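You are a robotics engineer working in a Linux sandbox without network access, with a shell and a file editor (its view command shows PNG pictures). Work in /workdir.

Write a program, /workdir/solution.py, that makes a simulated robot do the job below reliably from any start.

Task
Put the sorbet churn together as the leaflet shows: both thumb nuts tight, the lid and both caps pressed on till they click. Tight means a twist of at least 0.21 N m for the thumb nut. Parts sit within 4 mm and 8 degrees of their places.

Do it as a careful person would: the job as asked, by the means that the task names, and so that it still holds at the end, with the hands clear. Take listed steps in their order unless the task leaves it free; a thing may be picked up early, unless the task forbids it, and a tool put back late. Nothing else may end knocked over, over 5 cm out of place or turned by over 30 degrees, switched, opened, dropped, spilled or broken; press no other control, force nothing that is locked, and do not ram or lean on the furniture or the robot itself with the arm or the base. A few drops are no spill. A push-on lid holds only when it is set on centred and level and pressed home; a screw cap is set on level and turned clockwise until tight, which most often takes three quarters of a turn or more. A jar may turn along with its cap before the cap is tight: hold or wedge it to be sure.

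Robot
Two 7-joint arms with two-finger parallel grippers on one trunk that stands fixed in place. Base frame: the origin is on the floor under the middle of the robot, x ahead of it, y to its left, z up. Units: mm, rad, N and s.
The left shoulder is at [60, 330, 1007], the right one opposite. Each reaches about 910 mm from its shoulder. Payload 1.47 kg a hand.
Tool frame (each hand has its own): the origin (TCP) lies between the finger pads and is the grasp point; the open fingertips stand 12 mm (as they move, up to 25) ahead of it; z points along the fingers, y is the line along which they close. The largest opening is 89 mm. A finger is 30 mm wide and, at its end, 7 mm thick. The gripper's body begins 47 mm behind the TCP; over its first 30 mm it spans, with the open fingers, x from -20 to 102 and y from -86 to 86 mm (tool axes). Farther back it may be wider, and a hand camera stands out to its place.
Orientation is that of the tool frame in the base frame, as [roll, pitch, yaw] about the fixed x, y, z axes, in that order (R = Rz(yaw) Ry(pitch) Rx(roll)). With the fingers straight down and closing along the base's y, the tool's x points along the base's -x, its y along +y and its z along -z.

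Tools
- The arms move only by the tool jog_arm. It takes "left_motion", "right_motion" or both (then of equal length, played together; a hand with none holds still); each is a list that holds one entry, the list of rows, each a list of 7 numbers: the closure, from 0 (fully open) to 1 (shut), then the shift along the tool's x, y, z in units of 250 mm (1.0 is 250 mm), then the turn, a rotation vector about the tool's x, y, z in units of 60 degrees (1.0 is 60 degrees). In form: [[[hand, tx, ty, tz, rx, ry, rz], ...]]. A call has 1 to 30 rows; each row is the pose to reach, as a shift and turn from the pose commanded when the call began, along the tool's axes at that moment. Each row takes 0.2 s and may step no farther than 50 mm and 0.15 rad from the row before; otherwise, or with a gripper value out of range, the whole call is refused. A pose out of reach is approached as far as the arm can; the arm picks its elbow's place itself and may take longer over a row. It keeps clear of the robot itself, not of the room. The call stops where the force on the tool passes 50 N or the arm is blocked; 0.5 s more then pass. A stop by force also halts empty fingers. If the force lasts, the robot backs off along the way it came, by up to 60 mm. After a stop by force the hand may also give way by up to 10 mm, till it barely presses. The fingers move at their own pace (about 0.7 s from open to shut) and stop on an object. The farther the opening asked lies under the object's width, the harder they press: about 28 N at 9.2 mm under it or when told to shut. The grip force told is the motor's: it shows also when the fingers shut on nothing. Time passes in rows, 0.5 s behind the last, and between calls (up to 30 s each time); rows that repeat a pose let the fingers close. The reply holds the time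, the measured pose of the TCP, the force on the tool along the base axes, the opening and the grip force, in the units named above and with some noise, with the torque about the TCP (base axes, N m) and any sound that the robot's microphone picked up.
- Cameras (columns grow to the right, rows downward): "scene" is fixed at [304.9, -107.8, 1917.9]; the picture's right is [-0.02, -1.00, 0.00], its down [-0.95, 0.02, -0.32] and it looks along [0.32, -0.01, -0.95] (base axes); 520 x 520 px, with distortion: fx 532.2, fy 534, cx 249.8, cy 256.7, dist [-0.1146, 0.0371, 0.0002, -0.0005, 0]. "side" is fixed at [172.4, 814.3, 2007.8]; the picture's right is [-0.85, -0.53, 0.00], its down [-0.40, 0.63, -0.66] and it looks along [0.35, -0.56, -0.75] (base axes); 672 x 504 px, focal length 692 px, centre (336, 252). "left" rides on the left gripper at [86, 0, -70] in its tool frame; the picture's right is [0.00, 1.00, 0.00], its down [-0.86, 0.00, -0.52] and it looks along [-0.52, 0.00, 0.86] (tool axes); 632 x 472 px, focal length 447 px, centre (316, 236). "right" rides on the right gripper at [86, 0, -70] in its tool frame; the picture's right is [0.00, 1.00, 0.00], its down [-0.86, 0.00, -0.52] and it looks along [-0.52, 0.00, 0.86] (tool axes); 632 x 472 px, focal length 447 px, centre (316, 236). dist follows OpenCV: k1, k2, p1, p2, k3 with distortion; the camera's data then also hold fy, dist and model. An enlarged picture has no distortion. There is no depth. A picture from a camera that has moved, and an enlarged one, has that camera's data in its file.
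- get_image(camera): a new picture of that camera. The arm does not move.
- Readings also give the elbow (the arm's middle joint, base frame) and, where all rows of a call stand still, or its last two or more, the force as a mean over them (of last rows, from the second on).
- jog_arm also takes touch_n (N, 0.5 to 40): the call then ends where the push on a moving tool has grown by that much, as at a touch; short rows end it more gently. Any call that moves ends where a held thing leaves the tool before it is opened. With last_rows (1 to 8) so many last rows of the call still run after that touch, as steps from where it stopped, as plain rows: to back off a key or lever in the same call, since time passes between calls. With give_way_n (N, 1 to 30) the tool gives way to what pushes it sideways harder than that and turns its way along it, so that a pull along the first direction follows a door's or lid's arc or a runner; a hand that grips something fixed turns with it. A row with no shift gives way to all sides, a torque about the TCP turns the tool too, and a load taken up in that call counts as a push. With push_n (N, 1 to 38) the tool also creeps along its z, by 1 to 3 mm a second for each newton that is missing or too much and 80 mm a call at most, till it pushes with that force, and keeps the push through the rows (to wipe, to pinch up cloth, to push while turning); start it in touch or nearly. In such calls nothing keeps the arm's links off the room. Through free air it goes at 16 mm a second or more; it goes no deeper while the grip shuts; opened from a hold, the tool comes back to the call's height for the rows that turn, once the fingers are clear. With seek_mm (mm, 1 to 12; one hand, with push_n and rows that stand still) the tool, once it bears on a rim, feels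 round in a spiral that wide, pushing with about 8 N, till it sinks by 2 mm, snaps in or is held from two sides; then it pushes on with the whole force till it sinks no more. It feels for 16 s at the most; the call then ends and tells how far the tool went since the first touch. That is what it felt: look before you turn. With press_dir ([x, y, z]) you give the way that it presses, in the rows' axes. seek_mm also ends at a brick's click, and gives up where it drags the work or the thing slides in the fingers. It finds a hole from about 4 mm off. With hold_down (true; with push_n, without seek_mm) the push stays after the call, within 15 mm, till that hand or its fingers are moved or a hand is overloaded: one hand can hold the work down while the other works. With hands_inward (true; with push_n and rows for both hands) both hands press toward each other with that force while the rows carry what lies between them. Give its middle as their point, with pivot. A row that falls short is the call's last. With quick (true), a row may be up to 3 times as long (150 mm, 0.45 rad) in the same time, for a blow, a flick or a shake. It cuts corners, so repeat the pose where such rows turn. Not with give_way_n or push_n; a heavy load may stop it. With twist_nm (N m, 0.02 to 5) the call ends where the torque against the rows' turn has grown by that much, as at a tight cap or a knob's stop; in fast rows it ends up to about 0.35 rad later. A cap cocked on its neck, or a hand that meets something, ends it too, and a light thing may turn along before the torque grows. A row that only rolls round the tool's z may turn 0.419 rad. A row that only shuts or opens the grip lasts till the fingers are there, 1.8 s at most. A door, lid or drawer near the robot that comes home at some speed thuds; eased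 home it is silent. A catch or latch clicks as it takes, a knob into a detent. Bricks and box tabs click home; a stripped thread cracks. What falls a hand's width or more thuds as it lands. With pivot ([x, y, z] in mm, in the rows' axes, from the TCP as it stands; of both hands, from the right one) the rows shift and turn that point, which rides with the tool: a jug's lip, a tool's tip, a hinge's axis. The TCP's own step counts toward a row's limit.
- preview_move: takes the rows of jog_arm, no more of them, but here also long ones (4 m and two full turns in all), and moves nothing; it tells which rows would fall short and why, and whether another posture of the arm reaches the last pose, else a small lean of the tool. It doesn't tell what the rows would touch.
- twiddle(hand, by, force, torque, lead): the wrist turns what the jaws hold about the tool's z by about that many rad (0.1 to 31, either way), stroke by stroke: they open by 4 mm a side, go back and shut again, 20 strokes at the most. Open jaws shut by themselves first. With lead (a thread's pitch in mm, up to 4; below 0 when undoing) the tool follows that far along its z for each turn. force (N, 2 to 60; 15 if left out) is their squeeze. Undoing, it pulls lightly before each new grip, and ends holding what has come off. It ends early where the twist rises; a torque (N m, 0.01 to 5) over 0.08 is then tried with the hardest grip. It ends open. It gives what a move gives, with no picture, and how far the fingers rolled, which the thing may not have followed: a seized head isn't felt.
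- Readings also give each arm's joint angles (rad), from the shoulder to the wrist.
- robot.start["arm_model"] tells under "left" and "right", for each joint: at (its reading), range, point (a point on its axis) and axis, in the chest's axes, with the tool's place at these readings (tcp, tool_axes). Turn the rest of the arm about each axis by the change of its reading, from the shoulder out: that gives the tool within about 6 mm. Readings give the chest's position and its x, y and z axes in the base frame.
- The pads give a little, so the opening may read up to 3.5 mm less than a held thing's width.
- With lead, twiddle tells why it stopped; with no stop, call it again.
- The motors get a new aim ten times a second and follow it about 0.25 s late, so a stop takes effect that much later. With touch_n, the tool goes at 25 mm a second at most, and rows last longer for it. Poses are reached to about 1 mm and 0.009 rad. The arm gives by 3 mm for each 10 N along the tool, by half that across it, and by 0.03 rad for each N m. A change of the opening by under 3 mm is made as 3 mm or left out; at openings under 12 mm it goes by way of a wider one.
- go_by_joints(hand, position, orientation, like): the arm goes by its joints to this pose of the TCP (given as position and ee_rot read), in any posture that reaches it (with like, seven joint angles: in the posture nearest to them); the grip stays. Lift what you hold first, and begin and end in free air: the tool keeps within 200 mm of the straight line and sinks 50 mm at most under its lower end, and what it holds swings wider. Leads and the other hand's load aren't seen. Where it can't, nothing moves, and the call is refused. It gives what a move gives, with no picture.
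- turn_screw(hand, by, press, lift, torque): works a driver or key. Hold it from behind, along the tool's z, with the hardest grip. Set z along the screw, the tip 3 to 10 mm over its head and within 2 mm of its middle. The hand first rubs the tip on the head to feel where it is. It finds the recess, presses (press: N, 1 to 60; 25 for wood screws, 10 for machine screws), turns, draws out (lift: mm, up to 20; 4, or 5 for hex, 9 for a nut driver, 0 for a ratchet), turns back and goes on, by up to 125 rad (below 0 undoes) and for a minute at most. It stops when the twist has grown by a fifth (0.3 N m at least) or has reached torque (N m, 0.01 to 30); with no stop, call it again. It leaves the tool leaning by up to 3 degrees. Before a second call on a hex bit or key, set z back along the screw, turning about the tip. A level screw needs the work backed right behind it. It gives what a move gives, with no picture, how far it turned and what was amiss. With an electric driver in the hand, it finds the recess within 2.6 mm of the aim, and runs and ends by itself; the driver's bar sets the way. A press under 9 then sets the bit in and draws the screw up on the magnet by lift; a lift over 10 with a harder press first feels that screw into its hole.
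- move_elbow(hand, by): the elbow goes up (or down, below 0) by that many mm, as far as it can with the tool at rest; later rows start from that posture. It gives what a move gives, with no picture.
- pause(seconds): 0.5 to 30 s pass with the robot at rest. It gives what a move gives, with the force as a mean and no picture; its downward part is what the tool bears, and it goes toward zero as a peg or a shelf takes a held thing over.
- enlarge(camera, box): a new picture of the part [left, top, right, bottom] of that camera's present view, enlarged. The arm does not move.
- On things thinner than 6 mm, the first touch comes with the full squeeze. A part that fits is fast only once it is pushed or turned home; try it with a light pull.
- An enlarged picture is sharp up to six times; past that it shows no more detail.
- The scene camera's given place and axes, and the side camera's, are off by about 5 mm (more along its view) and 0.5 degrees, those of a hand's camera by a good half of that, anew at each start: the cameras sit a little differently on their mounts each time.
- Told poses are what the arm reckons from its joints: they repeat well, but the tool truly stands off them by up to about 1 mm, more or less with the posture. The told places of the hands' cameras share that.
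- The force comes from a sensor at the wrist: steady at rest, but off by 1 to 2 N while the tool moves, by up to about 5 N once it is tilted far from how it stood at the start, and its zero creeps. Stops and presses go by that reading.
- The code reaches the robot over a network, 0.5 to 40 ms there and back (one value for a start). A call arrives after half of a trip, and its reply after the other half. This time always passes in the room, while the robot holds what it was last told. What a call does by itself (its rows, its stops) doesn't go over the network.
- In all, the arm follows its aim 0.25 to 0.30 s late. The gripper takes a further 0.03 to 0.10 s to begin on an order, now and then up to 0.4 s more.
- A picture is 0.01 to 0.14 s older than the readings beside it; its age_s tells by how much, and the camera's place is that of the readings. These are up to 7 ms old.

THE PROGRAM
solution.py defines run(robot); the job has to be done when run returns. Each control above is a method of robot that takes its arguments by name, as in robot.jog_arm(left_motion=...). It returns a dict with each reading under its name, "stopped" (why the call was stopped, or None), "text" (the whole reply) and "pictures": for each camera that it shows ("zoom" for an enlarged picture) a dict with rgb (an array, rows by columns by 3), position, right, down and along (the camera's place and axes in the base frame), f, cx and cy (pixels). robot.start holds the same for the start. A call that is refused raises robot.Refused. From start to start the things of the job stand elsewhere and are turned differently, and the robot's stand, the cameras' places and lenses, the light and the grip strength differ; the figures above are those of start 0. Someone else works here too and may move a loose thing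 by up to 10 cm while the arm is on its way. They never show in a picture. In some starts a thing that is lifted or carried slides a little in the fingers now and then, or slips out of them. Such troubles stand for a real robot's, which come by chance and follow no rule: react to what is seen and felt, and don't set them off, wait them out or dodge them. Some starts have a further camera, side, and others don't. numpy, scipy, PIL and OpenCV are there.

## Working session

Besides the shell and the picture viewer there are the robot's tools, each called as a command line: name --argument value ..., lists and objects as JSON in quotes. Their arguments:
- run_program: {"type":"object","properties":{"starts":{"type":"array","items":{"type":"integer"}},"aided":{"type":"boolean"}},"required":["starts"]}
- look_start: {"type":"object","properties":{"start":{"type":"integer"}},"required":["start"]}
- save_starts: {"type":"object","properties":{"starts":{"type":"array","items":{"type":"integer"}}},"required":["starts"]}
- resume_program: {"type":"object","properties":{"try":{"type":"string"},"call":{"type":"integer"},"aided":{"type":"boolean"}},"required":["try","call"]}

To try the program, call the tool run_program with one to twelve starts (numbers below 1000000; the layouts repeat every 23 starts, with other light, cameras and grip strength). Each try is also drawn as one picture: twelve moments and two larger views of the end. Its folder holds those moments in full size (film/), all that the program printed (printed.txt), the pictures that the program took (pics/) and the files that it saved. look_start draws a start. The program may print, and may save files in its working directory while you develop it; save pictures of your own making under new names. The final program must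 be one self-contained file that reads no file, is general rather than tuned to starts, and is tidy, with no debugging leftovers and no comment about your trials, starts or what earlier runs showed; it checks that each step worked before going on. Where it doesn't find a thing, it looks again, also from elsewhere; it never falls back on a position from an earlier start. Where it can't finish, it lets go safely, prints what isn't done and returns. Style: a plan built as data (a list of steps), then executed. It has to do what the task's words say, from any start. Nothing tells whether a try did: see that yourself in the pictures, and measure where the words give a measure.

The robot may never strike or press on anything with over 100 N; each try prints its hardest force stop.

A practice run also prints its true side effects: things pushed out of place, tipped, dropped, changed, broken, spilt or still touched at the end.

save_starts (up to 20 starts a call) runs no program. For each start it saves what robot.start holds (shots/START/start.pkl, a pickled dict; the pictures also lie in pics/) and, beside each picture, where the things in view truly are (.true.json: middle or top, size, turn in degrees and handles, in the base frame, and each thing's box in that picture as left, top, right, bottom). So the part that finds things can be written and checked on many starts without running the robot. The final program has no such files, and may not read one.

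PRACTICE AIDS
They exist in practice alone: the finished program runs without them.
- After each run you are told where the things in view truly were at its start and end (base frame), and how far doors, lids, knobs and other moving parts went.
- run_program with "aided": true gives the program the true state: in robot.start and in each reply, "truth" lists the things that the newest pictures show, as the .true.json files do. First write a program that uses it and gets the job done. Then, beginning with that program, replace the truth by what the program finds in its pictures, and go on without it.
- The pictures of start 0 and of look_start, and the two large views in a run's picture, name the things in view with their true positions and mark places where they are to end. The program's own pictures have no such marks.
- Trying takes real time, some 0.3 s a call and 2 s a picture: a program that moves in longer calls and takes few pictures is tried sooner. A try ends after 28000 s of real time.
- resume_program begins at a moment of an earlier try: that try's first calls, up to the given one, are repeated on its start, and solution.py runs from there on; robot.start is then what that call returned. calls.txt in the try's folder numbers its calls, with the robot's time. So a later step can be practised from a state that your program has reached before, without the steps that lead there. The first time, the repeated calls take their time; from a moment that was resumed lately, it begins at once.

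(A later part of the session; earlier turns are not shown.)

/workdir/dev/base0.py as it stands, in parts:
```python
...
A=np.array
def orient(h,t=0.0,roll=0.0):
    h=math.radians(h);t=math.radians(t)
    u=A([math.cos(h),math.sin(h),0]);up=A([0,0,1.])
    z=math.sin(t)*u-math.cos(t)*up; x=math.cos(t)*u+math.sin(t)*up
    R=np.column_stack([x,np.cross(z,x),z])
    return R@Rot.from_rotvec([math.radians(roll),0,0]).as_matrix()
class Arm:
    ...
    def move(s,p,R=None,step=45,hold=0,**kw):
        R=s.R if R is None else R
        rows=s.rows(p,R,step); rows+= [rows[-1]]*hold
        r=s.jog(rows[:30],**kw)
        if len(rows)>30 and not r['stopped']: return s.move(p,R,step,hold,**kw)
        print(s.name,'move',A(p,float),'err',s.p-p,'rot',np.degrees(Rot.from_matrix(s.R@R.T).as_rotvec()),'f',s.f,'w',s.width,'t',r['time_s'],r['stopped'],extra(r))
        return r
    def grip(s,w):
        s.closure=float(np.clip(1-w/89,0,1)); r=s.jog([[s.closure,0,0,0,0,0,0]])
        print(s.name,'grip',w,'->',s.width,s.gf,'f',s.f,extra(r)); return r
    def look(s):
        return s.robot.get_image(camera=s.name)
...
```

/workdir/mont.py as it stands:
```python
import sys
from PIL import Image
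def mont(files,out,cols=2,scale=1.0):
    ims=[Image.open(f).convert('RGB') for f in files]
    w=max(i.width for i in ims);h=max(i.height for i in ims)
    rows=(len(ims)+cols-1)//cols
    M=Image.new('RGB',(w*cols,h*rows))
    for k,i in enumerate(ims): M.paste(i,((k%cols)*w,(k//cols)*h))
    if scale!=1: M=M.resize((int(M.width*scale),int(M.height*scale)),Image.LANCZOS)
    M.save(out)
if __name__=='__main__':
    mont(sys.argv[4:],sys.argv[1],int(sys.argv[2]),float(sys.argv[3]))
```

```bash
cd /workdir/runs/003_start4; cut -c1-900 printed.txt; ls pics; head -20 calls.txt | cut -c1-200
```

```text
left move [ 450.  400. 1050.] err [-0.1  0.1 -0.6] rot [0.09 0.11 0.09] f [0.2 0.1 0. ] w 88.8 t 1.9 None left joints allow a turn about the tool's z of: [6.109, -1.047]
time_s: 1.9
left_position: [449.9, 400.1, 1049.4]
left_ee_rot: [3.14, -0.002, -3.14]
left_ft_force: [0.2, 0.1, 0.0]
left_ft_torque: [-0.03, 0.04, 0.01]
left_width: 88.8
left_grasp_force: 0.2
left_joint angles: [-0.731, -0.321, 0.476, 2.091, 0.147, 1.342, 2.833]
left_elbow: [39.9, 279.8, 1299.9]
right_position: [353.9, -167.6, 1109.1]
right_ee_rot: [3.141, 0.0, 3.142]
right_ft_force: [0.1, 0.0, 0.0]
right_ft_torque: [0.01, 0.01, 0.0]
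right_width: 88.8
right_grasp_force: 0.1
right_joint angles: [1.105, -0.531, -0.428, 2.072, -0.213, 1.56, -2.409]
right_elbow: [31.1, -435.8, 1283.7]
left joints allow a turn about the tool's z of: [6.109, -1.047]
chest position: [-0.0, 0.0, 1006.8]
chest axes: [[1.0, 0.0, 0.0], [0.0, 1.0, 0.0], [0.0, 0.0, 1.0]] dict_keys(['stopped', 'text', 'time_s', 'left_position', 'left_ee_rot', 'left_ft_force', 'left_ft_torque', 'left_width', 'left_grasp_force', 'left_joint angles', 'left_elbow', 'right_position', 'right_ee_rot', 'right_ft_force', 'right_ft_torque', 'right_width', 'right_grasp_force', 'right_joint angles', 'right_elbow', "left joints allow a turn about the tool's z of", 'chest position', 'chest axes', 'truth', 'pictures']) [] 3.6052982807159424
[-0.73 -0.32  0.48  2.09  0.15  1.34  2.83]
left move [ 480.  330. 1030.] err [ 0.3 -0.1  0.5] rot [ 0.11 -0.09 -0.22] f [ 0.  -0.1 -0.1] w 88.8 t 4.8 None left joints allow a turn about the tool's z of: [4.538, -1.571]
[-0.45 -0.22  0.41  2.07  0.09  1.27  1.49]
left move [ 500.  330. 1030.] err [0.1 0.4 0.7] rot [-0.29 -0.03 -0.1 ] f [ 0.1 -0.1  0.1] w 88.8 t 5.6 None left joints allow a turn about the tool's z of: [4.538, -1.571]
[-0.46 -0.14  0.42  2.    0.07  1.27  1.51]
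left move [ 500.  330. 1030.] err [-0.4 -0.9  0.1] rot [0.21 0.23 0.4 ] f [ 0.1  0.  -0.2] w 88.8 t 8.5 None left joints allow a turn about the tool's z of: [2.967, -3.142]
[-0.33 -0.14  0.31  2.    0.04  1.27 -0.02]
right move [ 480. -330. 1050.] err [-0.5 -0.8  0.4] rot [0.09 0.17 0.03] f [0.  0.5 0. ] w 88.8 t 10.1 None right joints allow a turn about the tool's z of: [6.109, -0.873]
[ 1.04 -0.35 -0.89  2.   -0.27  1.37 -2.91]
right move [ 480. -330. 1050.] err [0.5 0.8 0.2] rot [-0.    0.03  0.01] f [ 0.   0.1 -0.4] w 88.8 t 13.1 None right joints allow a turn about the tool's z of: [4.538, -2.443]
[ 0.78 -0.27 -0.68  2.01 -0.17  1.34 -1.42]
right move [ 500. -330. 1050.] err [-0.3 -0.3 -0.4] rot [-0.09  0.   -0.4 ] f [0.  0.2 0. ] w 88.8 t 16.0 None right joints allow a turn about the tool's z of: [2.967, -3.84]
[ 0.57 -0.16 -0.53  1.95 -0.08  1.33  0.07]
{'stopped': None, 'text': 'left hand would fall short: row 10 (row 10: the arm is stretched; short by 20.0 mm and 0.0 rad; no clear posture reaches the last pose from here; it does with the tool turned by [0.367, -0.367, 0.0] rad about the base axes)', 'left hand would fall short': 'row 10 (row 10: the arm is stretched; short by 20.0 mm and 0.0 rad; no clear posture reaches the last pose from here; it does with the tool turned by [0.367, -0.367, 0.0] rad about the base axes)', 'truth': [{'name': 'churn tub', 'centre': [758.0, 13.0, 818.0], 'size': [198.0, 150.0, 156.0], 'yaw': 177.0, 'tilt': 0, 'foot_top_z': [740.0, 896.0]}, {'name': 'steel canister', 'centre': [714.0, -353.0, 794.0], 'size': [80.0, 80.0, 100.0], 'yaw': -97.0, 'tilt': 0, 'foot_top_z': [744.0, 844.0]}, {'name': 'freezer pack', 'centre': [620.0, -179.0, 790.0], 'size': [44.0, 14.0, 92.0], 'yaw': -7.0, 'tilt': 0, 'foot_top_
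0 750 727.5
0 900 711.875
0 960 696.25
{'stopped': None, 'text': 'every row is in reach', 'every row is in reach': '', 'truth': [{'name': 'churn tub', 'centre': [758.0, 13.0, 818.0], 'size': [198.0, 150.0, 156.0], 'yaw': 177.0, 'tilt': 0, 'foot_top_z': [740.0, 896.0]}, {'name': 'steel canister', 'centre': [714.0, -353.0, 794.0], 'size': [80.0, 80.0, 100.0], 'yaw': -97.0, 'tilt': 0, 'foot_top_z': [744.0, 844.0]}, {'name': 'freezer pack', 'centre': [620.0, -179.0, 790.0], 'size': [44.0, 14.0, 92.0], 'yaw': -7.0, 'tilt': 0, 'foot_top_z': [744.0, 836.0]}, {'name': 'freezer pack', 'centre': [614.0, -229.0, 790.0], 'size': [44.0, 14.0, 92.0], 'yaw': -7.0, 'tilt': 0, 'foot_top_z': [744.0, 836.0]}, {'name': 'freezer pack', 'centre': [608.0, -278.0, 790.0], 'size': [44.0, 14.0, 92.0], 'yaw': -7.0, 'tilt': 0, 'foot_top_z': [744.0, 836.0]}, {'name': 'freezer pack', 'centre': [601.0, -328.0, 790.0], 'size': [44.0, 14.0, 92.0], 'yaw': -7.
15 750 786.875
15 900 780.625
15 960 765.0
{'stopped': None, 'text': 'every row is in reach', 'every row is in reach': '', 'truth': [{'name': 'churn tub', 'centre': [758.0, 13.0, 818.0], 'size': [198.0, 150.0, 156.0], 'yaw': 177.0, 'tilt': 0, 'foot_top_z': [740.0, 896.0]}, {'name': 'steel canister', 'centre': [714.0, -353.0, 794.0], 'size': [80.0, 80.0, 100.0], 'yaw': -97.0, 'tilt': 0, 'foot_top_z': [744.0, 844.0]}, {'name': 'freezer pack', 'centre': [620.0, -179.0, 790.0], 'size': [44.0, 14.0, 92.0], 'yaw': -7.0, 'tilt': 0, 'foot_top_z': [744.0, 836.0]}, {'name': 'freezer pack', 'centre': [614.0, -229.0, 790.0], 'size': [44.0, 14.0, 92.0], 'yaw': -7.0, 'tilt': 0, 'foot_top_z': [744.0, 836.0]}, {'name': 'freezer pack', 'centre': [608.0, -278.0, 790.0], 'size': [44.0, 14.0, 92.0], 'yaw': -7.0, 'tilt': 0, 'foot_top_z': [744.0, 836.0]}, {'name': 'freezer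 pack', 'centre': [601.0, -328.0, 790.0], 'size': [44.0, 14.0, 92.0], 'yaw': -7.
30 750 833.75
30 900 836.875
30 960 827.5
{'stopped': None, 'text': 'every row is in reach', 'every row is in reach': '', 'truth': [{'name': 'churn tub', 'centre': [758.0, 13.0, 818.0], 'size': [198.0, 150.0, 156.0], 'yaw': 177.0, 'tilt': 0, 'foot_top_z': [740.0, 896.0]}, {'name': 'steel canister', 'centre': [714.0, -353.0, 794.0], 'size': [80.0, 80.0, 100.0], 'yaw': -97.0, 'tilt': 0, 'foot_top_z': [744.0, 844.0]}, {'name': 'freezer pack', 'centre': [620.0, -179.0, 790.0], 'size': [44.0, 14.0, 92.0], 'yaw': -7.0, 'tilt': 0, 'foot_top_z': [744.0, 836.0]}, {'name': 'freezer pack', 'centre': [614.0, -229.0, 790.0], 'size': [44.0, 14.0, 92.0], 'yaw': -7.0, 'tilt': 0, 'foot_top_z': [744.0, 836.0]}, {'name': 'freezer pack', 'centre': [608.0, -278.0, 790.0], 'size': [44.0, 14.0, 92.0], 'yaw': -7.0, 'tilt': 0, 'foot_top_z': [744.0, 836.0]}, {'name': 'freezer pack', 'centre': [601.0, -328.0, 790.0], 'size': [44.0, 14.0, 92.0], 'yaw': -7.
45 750 861.875
45 900 877.5
45 960 874.375
left move [700. 300. 900.] err [ 0.7 -1.1  1. ] rot [-0.18 -0.08 -0.39] f [ 0.7 -0.8  0.5] w 88.8 t 18.1 None left joints allow a turn about the tool's z of: [3.84, -3.665]
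[-0.24  0.38  0.29  1.97 -0.36  0.29  0.32]
left move [640. 330. 850.] err [-0.2  0.8 -0.7] rot [ 0.08 -0.02  0.16] f [ 0.4 -0.4 -0.3] w 88.8 t 19.9 None left joints allow a turn about the tool's z of: [4.014, -4.014]
left move [ 600.  330. 1000.] err [ 0.5 -0.1 -0.7] rot [ 0.08 -0.02  0.16] f [ 0.4 -0.3 -0.3] w 88.8 t 22.1 None left joints allow a turn about the tool's z of: [2.967, -3.84]
right move [ 680. -280.  960.] err [0.  1.6 0.2] rot [-0.18 -0.2   0.41] f [-0.2  0.3 -0.2] w 88.8 t 23.8 None right joints allow a turn about the tool's z of: [3.665, -3.316]
right move [700. -20. 950.] err [ 0.8 -1.4  1. ] rot [-0.11  0.05 -0.24] f [ 0.   0.3 -0.4] w 88.8 t 26.4 None right joints allow a turn about the tool's z of: [3.665, -3.665]
116.21231055259705
000_left.json
000_left.png
000_right.json
000_right.png
000_scene.json
000_scene.png
000_side.json
000_side.png
096_left.json
096_left.png
098_left.json
098_left.png
102_right.json
102_right.png
104_right.json
104_right.png
105_scene.json
105_scene.png
106_side.json
106_side.png
1 1.9 s jog_arm
2 4.8 s jog_arm
3 5.6 s jog_arm
4 8.5 s jog_arm
5 10.1 s jog_arm
6 13.1 s jog_arm
7 16.0 s jog_arm
8 16.0 s preview_move
9 16.0 s preview_move
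10 16.0 s preview_move
11 16.0 s preview_move
12 16.0 s preview_move
13 16.0 s preview_move
14 16.0 s preview_move
15 16.0 s preview_move
16 16.1 s preview_move
17 16.1 s preview_move
18 16.1 s preview_move
19 16.1 s preview_move
20 16.1 s preview_move
```

```bash
cd /workdir; P=runs/003_start4/pics; python3 mont.py /tmp/a.png 3 1 $P/096_left.png $P/098_left.png $P/102_right.png $P/104_right.png $P/105_scene.png $P/106_side.png
```

```text
(no output)
```

View /tmp/a.png

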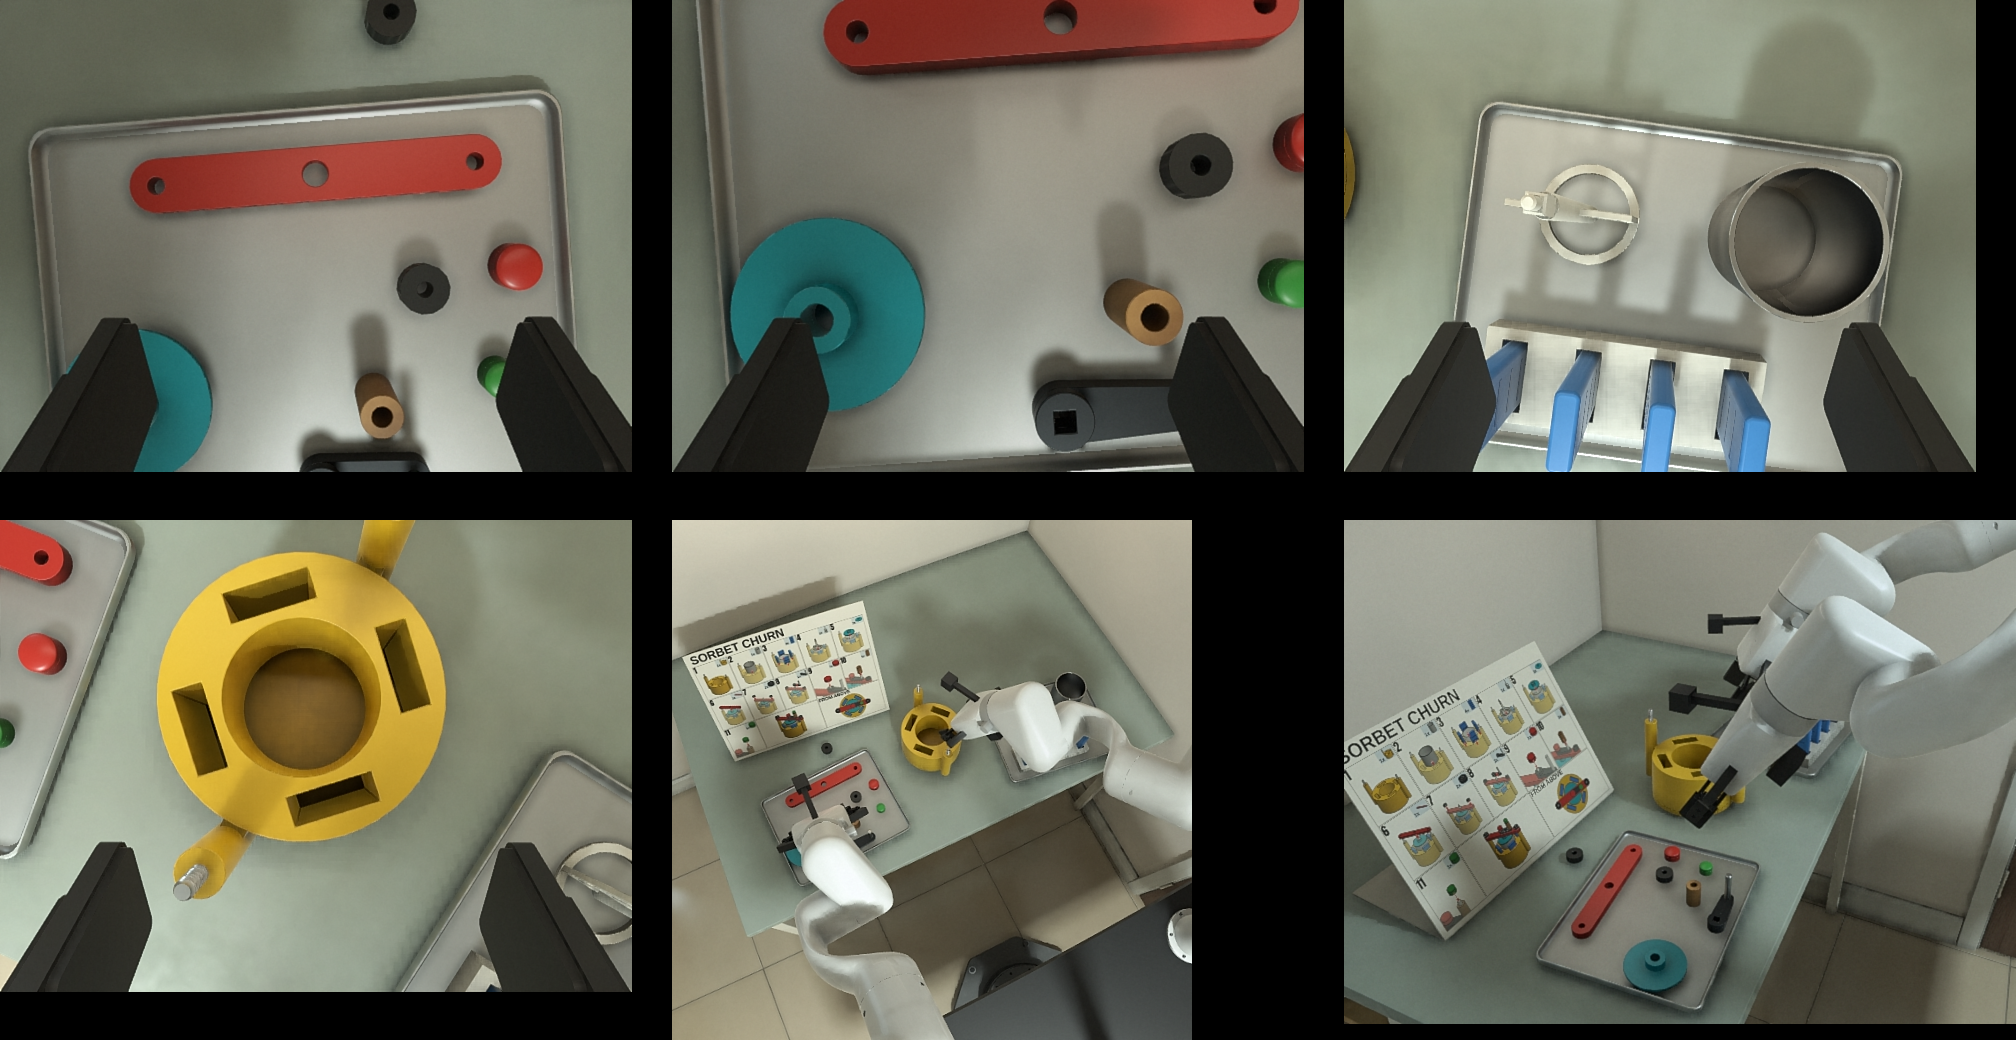

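```bash
cd /workdir/dev; cat >> base0.py <<'E'
def proj(c,P):
    d=A(P,float)-c['position']; z=d@c['along']
    x=d@c['right']/z;y=d@c['down']/z
    if 'dist' in c:
        k1,k2,p1,p2,k3=c['dist'];r2=x*x+y*y;g=1+k1*r2+k2*r2*r2+k3*r2**3
        x,y=x*g+2*p1*x*y+p2*(r2+2*x*x),y*g+p1*(r2+2*y*y)+2*p2*x*y
    return A([c['cx']+c['f']*x,c['cy']+c.get('fy',c['f'])*y]).T,z
def campose(a):
    R=a.R; al=R@A([-.5186,0,.855]);
    return dict(position=a.p+R@A([86,0,-70.]),right=R[:,1],down=R@A([-.855,0,-.5186]),along=al,f=447.4,cx=316,cy=236)
def zoom(robot,name,c,P,rad):
    u,z=proj(c,P);r=rad*c['f']/z;k=1.34 if name in('left','right','side') else 1
    W,H={'scene':(520,520),'side':(672,504)}.get(name,(632,472))
    b=[max(0,int(u[0]-r*k)),max(0,int(u[1]-r)),min(W,int(u[0]+r*k)),min(H,int(u[1]+r))]
    return robot.enlarge(camera=name,box=b)
def view(a,P,h,t,d):
    R=orient(h,t); al=R@A([-.5186,0,.855])
    a.move(A(P,float)-d*al-R@A([86,0,-70.]),R)
def home(a):
    y=330 if a.name=='left' else -330
    a.move([480,y,1050],orient(180));a.move([480,y,1050],orient(90));a.move([500,y,1050],orient(0,20))
def extra(r):
    return ' | '.join(l for l in r['text'].split('\n') if not l.startswith(('left_','right_','time_s','chest','left joints','right joints')))
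E
cat > e2.py <<'E'
def run(robot):
    L=Arm(robot,'left');Rr=Arm(robot,'right');T={}
    for t in robot.start['truth']: T.setdefault(t['name'],[]).append(A(t['centre']))
    sc=robot.start['pictures']['scene']
    home(L);home(Rr)
    L.move([740,150,1150],orient(-15,90))
    for w in (89,28,0):
        L.grip(w); zoom(robot,'scene',sc,L.p-60*L.R[:,2],120); L.look()
    L.move(L.p,L.R@Rot.from_rotvec([0,0,1.57]).as_matrix()); zoom(robot,'scene',sc,L.p-60*L.R[:,2],120)
    L.move(L.p,orient(-15,90));L.grip(89)
    L.move([600,330,1000],orient(0,30))
    for n,rad in [('canister lid',55),('crank',55),('wooden grip',28),('thumb nut',22),('red hub cap',22),('green grip cap',22),('cross bar',90)]:
        for h,t in ((0,31),(0,-8) if n in('crank','canister lid','wooden grip') else (-20,70)):
            if t==70: 
                view(L,T[n][0],h,t,250)
            else: view(L,T[n][0],h,t,260)
            zoom(robot,'left',campose(L),T[n][0],rad)
    L.move([550,400,1050],orient(0,30))
    for n,rad in [('churn paddle',85),('steel canister',70),('freezer pack',70),('churn tub',110)]:
        for h,t in ((0,31),(10,80),(-30,80) if n!='churn tub' else (50,70)):
            view(Rr,T[n][0]+A([0,0,20]),h,t,310)
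            zoom(robot,'right',campose(Rr),T[n][0],rad)
            if n=='churn paddle': zoom(robot,'right',campose(Rr),T[n][0]+A([0,0,60]),22)
            if n=='churn tub' and t>31: zoom(robot,'right',campose(Rr),T[n][0]+A([85,-21,60]),25)
    Rr.move([600,-100,1000],orient(30,20))
    c=T['churn tub'][0]; h=-14+90
    u=A([math.cos(math.radians(h-90-90)),math.sin(math.radians(h-90-90)),0])
    g=c+58*u;g[2]=880
    R=orient(-14,0)
    Rr.move(g+A([0,0,100]),R);Rr.grip(60);g[2]=805;Rr.move(g,R,touch_n=8);Rr.grip(0)
    Rr.move(g+A([0,0,8]),R,hold=3);print(Rr.tq);Rr.look()
    Rr.move(g+A([-60,-30,8]),orient(-54),step=20);print(Rr.tq)
    Rr.move(g+A([-60,-30,0]),orient(-54));Rr.grip(60);Rr.move(Rr.p+A([0,0,150]))
    print(robot.get_image(camera='scene')['truth'])
E
cat base0.py e2.py > ../solution.py
```

```text
(no output)
```

run_program --starts '[19]' --aided true

```text
start 19: the program ran to its end; ended at 80 s after 91 calls; force stops 0; side effects: none; picture: runs/004_start19/film.png
truly, at the start (base frame, mm): churn tub middle [665.0, -33.0, 818.0], turned -14.0 degrees; steel canister middle [749.0, -360.0, 794.0], turned -89.0 degrees; freezer pack middle [630.0, -203.0, 790.0], turned 1.0 degrees; freezer pack middle [631.0, -253.0, 790.0], turned 1.0 degrees; freezer pack middle [633.0, -303.0, 790.0], turned 1.0 degrees; freezer pack middle [634.0, -353.0, 790.0], turned 1.0 degrees; churn paddle middle [746.0, -235.0, 821.0], turned -89.0 degrees; cross bar middle [784.0, 262.0, 750.0], turned -91.0 degrees; crank middle [609.0, 219.0, 772.0], turned -89.0 degrees; wooden grip middle [609.0, 370.0, 762.0], turned 110.0 degrees; canister lid middle [696.0, 364.0, 755.0], turned -91.0 degrees; thumb nut middle [658.0, 259.0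, 751.0], turned -41.0 degrees; thumb nut middle [732.0, 272.0, 751.0], turned -155.0 degrees; red hub cap middle [721.0, 156.0, 751.0], turned -91.0 degrees; green grip cap middle [659.0, 170.0, 751.0], turned -91.0 degrees; baking tray middle [698.0, -301.0, 753.0], turned -89.0 degrees
truly, at the end (base frame, mm): churn tub middle [636.0, -81.0, 822.0], turned -52.0 degrees; steel canister middle [749.0, -362.0, 794.0], turned -88.0 degrees; freezer pack middle [630.0, -205.0, 790.0], turned 1.0 degrees; freezer pack middle [632.0, -255.0, 790.0], turned 2.0 degrees; freezer pack middle [633.0, -305.0, 790.0], turned 2.0 degrees; freezer pack middle [634.0, -355.0, 790.0], turned 2.0 degrees; churn paddle middle [746.0, -237.0, 821.0], turned -88.0 degrees; cross bar middle [784.0, 262.0, 750.0], turned -91.0 degrees; crank middle [609.0, 219.0, 772.0], turned -89.0 degrees; wooden grip middle [609.0, 370.0, 762.0], turned 110.0 degrees; canister lid middle [696.0, 364.0, 755.0], turned -91.0 degrees; thumb nut middle [658.0, 259.0, 751.0], turned -41.0 degrees; thumb nut middle [732.0, 272.0, 751.0], turned -155.0 degrees; red hub cap middle [721.0, 156.0, 751.0], turned -91.0 degrees; green grip cap middle [659.0, 170.0, 751.0], turned -91.0 degrees; baking tray middle [698.0, -303.0, 753.0], turned -88.0 degrees
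.98 8.6 ] rot [-0.08 -0.67  0.09] f [-4.8  5.1  6.3] w 36.0 t 76.2 None 
right grip 60 -> 59.5 0.1 f [-0.6 -0.4  0.4] 
right move [ 591.2 -117.6  964.1] err [ 0.4 -3.  -9. ] rot [-0.04  0.25 -0.75] f [-0.3 -0.2  0. ] w 59.5 t 79.5 None 
[{'name': 'churn tub', 'centre': [636.0, -81.0, 822.0], 'size': [198.0, 150.0, 156.0], 'yaw': -52.0, 'tilt': 4, 'foot_top_z': [736.0, 908.0]}, {'name': 'steel canister', 'centre': [749.0, -362.0, 794.0], 'size': [80.0, 80.0, 100.0], 'yaw': -88.0, 'tilt': 0, 'foot_top_z': [744.0, 844.0]}, {'name': 'freezer pack', 'centre': [630.0, -205.0, 790.0], 'size': [44.0, 14.0, 92.0], 'yaw': 1.0, 'tilt': 0, 'foot_top_z': [744.0, 836.0]}, {'name': 'freezer pack', 'centre': [632.0, -255.0, 790.0], 'size': [44.0, 14.0, 92.0], 'yaw': 2.0, 'tilt': 0, 'foot_top_z': [744.0, 836.0]}, {'name': 'freezer pack', 'centre': [633.0, -305.0, 790.0], 'size': [44.0, 14.0, 92.0], 'yaw': 2.0, 'tilt': 0, 'foot_top_z': [744.0, 836.0]}, {'name': 'freezer pack', 'centre': [634.0, -355.0, 790.0], 'size': [44.0, 14.0, 92.0], 'yaw': 2.0, 'tilt': 0, 'foot_top_z': [744.0, 836.0]}, {'name': 'churn paddle', 'centre': [746.0, -237.0, 821.0], 'size': [71.0, 71.0, 153.0], 'yaw': -88.0, 'tilt': 0, 'foot_top_z': [744.0, 897.0]}, {'name': 'cross bar', 'centre': [784.0, 262.0, 750.0], 'size': [206.0, 30.0, 12.0], 'yaw': -91.0, 'tilt': 0, 'foot_top_z': [744.0, 756.0]}, {'name': 'crank', 'centre': [609.0, 219.0, 772.0], 'size': [75.0, 26.0, 56.0], 'yaw': -89.0, 'tilt': 0, 'foot_top_z': [744.0, 800.0]}, {'name': 'wooden grip', 'centre': [609.0, 370.0, 762.0], 'size': [22.0, 22.0, 36.0], 'yaw': 110.0, 'tilt': 0, 'foot_top_z': [744.0, 780.0]}, {'name': 'canister lid', 'centre': [696.0, 364.0, 755.0], 'size': [86.0, 86.0, 22.0], 'yaw': -91.0, 'tilt': 0, 'foot_top_z': [744.0, 766.0]}, {'name':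 'thumb nut', 'centre': [658.0, 259.0, 751.0], 'size': [28.0, 28.0, 15.0], 'yaw': -41.0, 'tilt': 0, 'foot_top_z': [744.0, 759.0]}, {'name': 'thumb nut', 'centre': [732.0, 272.0, 751.0], 'size': [28.0, 28.0, 15.0], 'yaw': -155.0, 'tilt': 0, 'foot_top_z': [744.0, 759.0]}, {'name': 'red hub cap', 'centre': [721.0, 156.0, 751.0], 'size': [26.0, 26.0, 15.0], 'yaw': -91.0, 'tilt': 0, 'foot_top_z': [744.0, 759.0]}, {'name': 'green grip cap', 'centre': [659.0, 170.0, 751.0], 'size': [21.0, 21.0, 15.0], 'yaw': -91.0, 'tilt': 0, 'foot_top_z': [744.0, 759.0]}, {'name': 'baking tray', 'centre': [698.0, -303.0, 753.0], 'size': [300.0, 240.0, 26.0], 'yaw': -88.0, 'tilt': 0, 'foot_top_z': [740.0, 766.0]}]
```

```bash
cd /workdir; R=runs/004_start19; grep -v "^\[{" $R/printed.txt | cut -c1-200 | tail -24; grep grip $R/printed.txt | cut -c1-150|head -4; ls $R/pics/*.png | xargs -n1 basename | tr '\n' ' '; F=($(ls $R/pics/*.png | tail -n +5)); python3 mont.py /tmp/a.png 3 1 ${F[@]:0:7}; python3 mont.py /tmp/b.png 4 0.8 ${F[@]:7:14}; python3 mont.py /tmp/c.png 4 0.8 ${F[@]:21:20}
```

```text
right move [ 709.63 -235.   1046.7 ] err [ 0.37 -0.5   0.8 ] rot [-0.02  0.17 -0.13] f [1.2 0.2 2.2] w 88.7 t 35.3 None 
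right move [ 569.62 -266.1   948.5 ] err [-0.32  0.5  -0.7 ] rot [0.15 0.04 0.1 ] f [ 2.5 -0.7  3.3] w 88.7 t 37.4 None 
right move [ 590.89 -145.45  948.5 ] err [ 0.11 -0.05 -0.9 ] rot [-0.25 -0.04  0.02] f [ 1.6 -0.6  1.9] w 88.7 t 39.5 None 
right move [ 712.63 -360.   1019.7 ] err [-0.13 -1.8   1.  ] rot [-0.08 -0.28 -0.05] f [ 1.6 -0.5  1.6] w 88.7 t 42.1 None 
right move [ 572.62 -391.1   921.5 ] err [-0.12  1.4  -0.5 ] rot [ 0.12  0.21 -0.01] f [ 2.6 -0.6  3.2] w 88.7 t 44.2 None 
right move [ 593.89 -270.45  921.5 ] err [-17.29 -93.85  -0.7 ] rot [ 0.25 -0.05 31.62] f [ 2.2 -0.2  3.1] w 88.7 t 45.2 None right hand out of reach, approached as far as the arm can: row 2 (row 2: j
right move [ 593.63 -203.   1015.7 ] err [ 1.37  0.2  -0.6 ] rot [-0.08  0.   -0.22] f [1.3 0.1 1.4] w 88.7 t 47.5 None 
right move [ 453.62 -234.1   917.5 ] err [96.28 21.4  67.4 ] rot [-2.84 33.9  -6.71] f [ 1.7 -0.2  2.3] w 88.7 t 48.8 None right hand out of reach, approached as far as the arm can: row 3 (row 3: the 
right move [ 474.89 -113.45  917.5 ] err [ 0.21 -0.85 -0.2 ] rot [ 0.02 -0.12  0.46] f [ 1.7 -0.1  2. ] w 88.7 t 50.9 None 
right move [ 628.63  -33.   1043.7 ] err [-6.43 -3.4  -5.9 ] rot [-0.77 -2.17 -1.39] f [ 1.3 -0.1  1.7] w 88.7 t 53.4 None right hand out of reach, approached as far as the arm can: row 8 (row 8: join
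right move [488.62 -64.1  945.5 ] err [7.88 1.   6.4 ] rot [-0.12  2.72 -0.83] f [ 2.3 -0.5  3.1] w 88.7 t 55.7 None right hand out of reach, approached as far as the arm can: row 7 (row 7: the arm wo
right move [ 563.62 -153.82  974.97] err [ 0.38  2.12 -0.47] rot [ 0.03  0.01 -0.12] f [ 1.7 -0.7  2.4] w 88.7 t 58.0 None 
right move [ 600. -100. 1000.] err [ 0.3 -0.9 -0.5] rot [0.08 0.25 0.21] f [0.4 0.3 1.4] w 88.7 t 60.0 None 
right move [650.97 -89.28 980.  ] err [-0.17  0.28  0.7 ] rot [-0.23 -0.06 -0.09] f [-0.8  0.2  0.3] w 88.7 t 62.0 None 
right grip 60 -> 60.1 0.0 f [-0.2  0.1  0.3] 
right move [650.97 -89.28 805.  ] err [-0.37  0.08  0.6 ] rot [-0.12 -0.09 -0.09] f [-0.4 -0.3  0. ] w 60.1 t 70.5 None 
right grip 0 -> 36.0 28.0 f [1.4 1.1 0.3] 
right move [650.97 -89.28 813.  ] err [-0.37 -0.02 -3.3 ] rot [-0.52  0.42  0.31] f [-0.3  0.  -7.2] w 36.0 t 73.6 None 
[-0.41  0.05  0.01]
right move [ 590.97 -119.28  813.  ] err [0.13 0.58 2.6 ] rot [ 0.67 -0.05  0.31] f [ 0.9  1.4 -6.4] w 36.0 t 75.4 None 
[-0.15  0.23  0.11]
right move [ 590.97 -119.28  805.  ] err [0.03 1.98 8.6 ] rot [-0.08 -0.67  0.09] f [-4.8  5.1  6.3] w 36.0 t 76.2 None 
right grip 60 -> 59.5 0.1 f [-0.6 -0.4  0.4] 
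right move [ 591.2 -117.6  964.1] err [ 0.4 -3.  -9. ] rot [-0.04  0.25 -0.75] f [-0.3 -0.2  0. ] w 59.5 t 79.5 None 
left grip 89 -> 88.7 0.1 f [ 0.  -0.4 -0.1] 
left grip 28 -> 27.6 0.0 f [ 0.2 -0.7  0.2] 
left grip 0 -> 0.0 22.8 f [-0.1 -0.6  0.3] 
left grip 89 -> 88.7 0.2 f [ 0.  -0.4  0.2] 
000_left.png 000_right.png 000_scene.png 000_side.png 011_zoom.png 012_left.png 014_zoom.png 015_left.png 017_zoom.png 018_left.png 020_zoom.png 026_zoom.png 028_zoom.png 030_zoom.png 033_zoom.png 035_zoom.png 037_zoom.png 039_zoom.png 041_zoom.png 043_zoom.png 045_zoom.png 048_zoom.png 050_zoom.png 052_zoom.png 054_zoom.png 058_zoom.png 059_zoom.png 061_zoom.png 062_zoom.png 064_zoom.png 065_zoom.png 068_zoom.png 070_zoom.png 072_zoom.png 075_zoom.png 077_zoom.png 079_zoom.png 082_zoom.png 084_zoom.png 085_zoom.png 087_zoom.png 088_zoom.png 097_right.png 103_scene.png 
```

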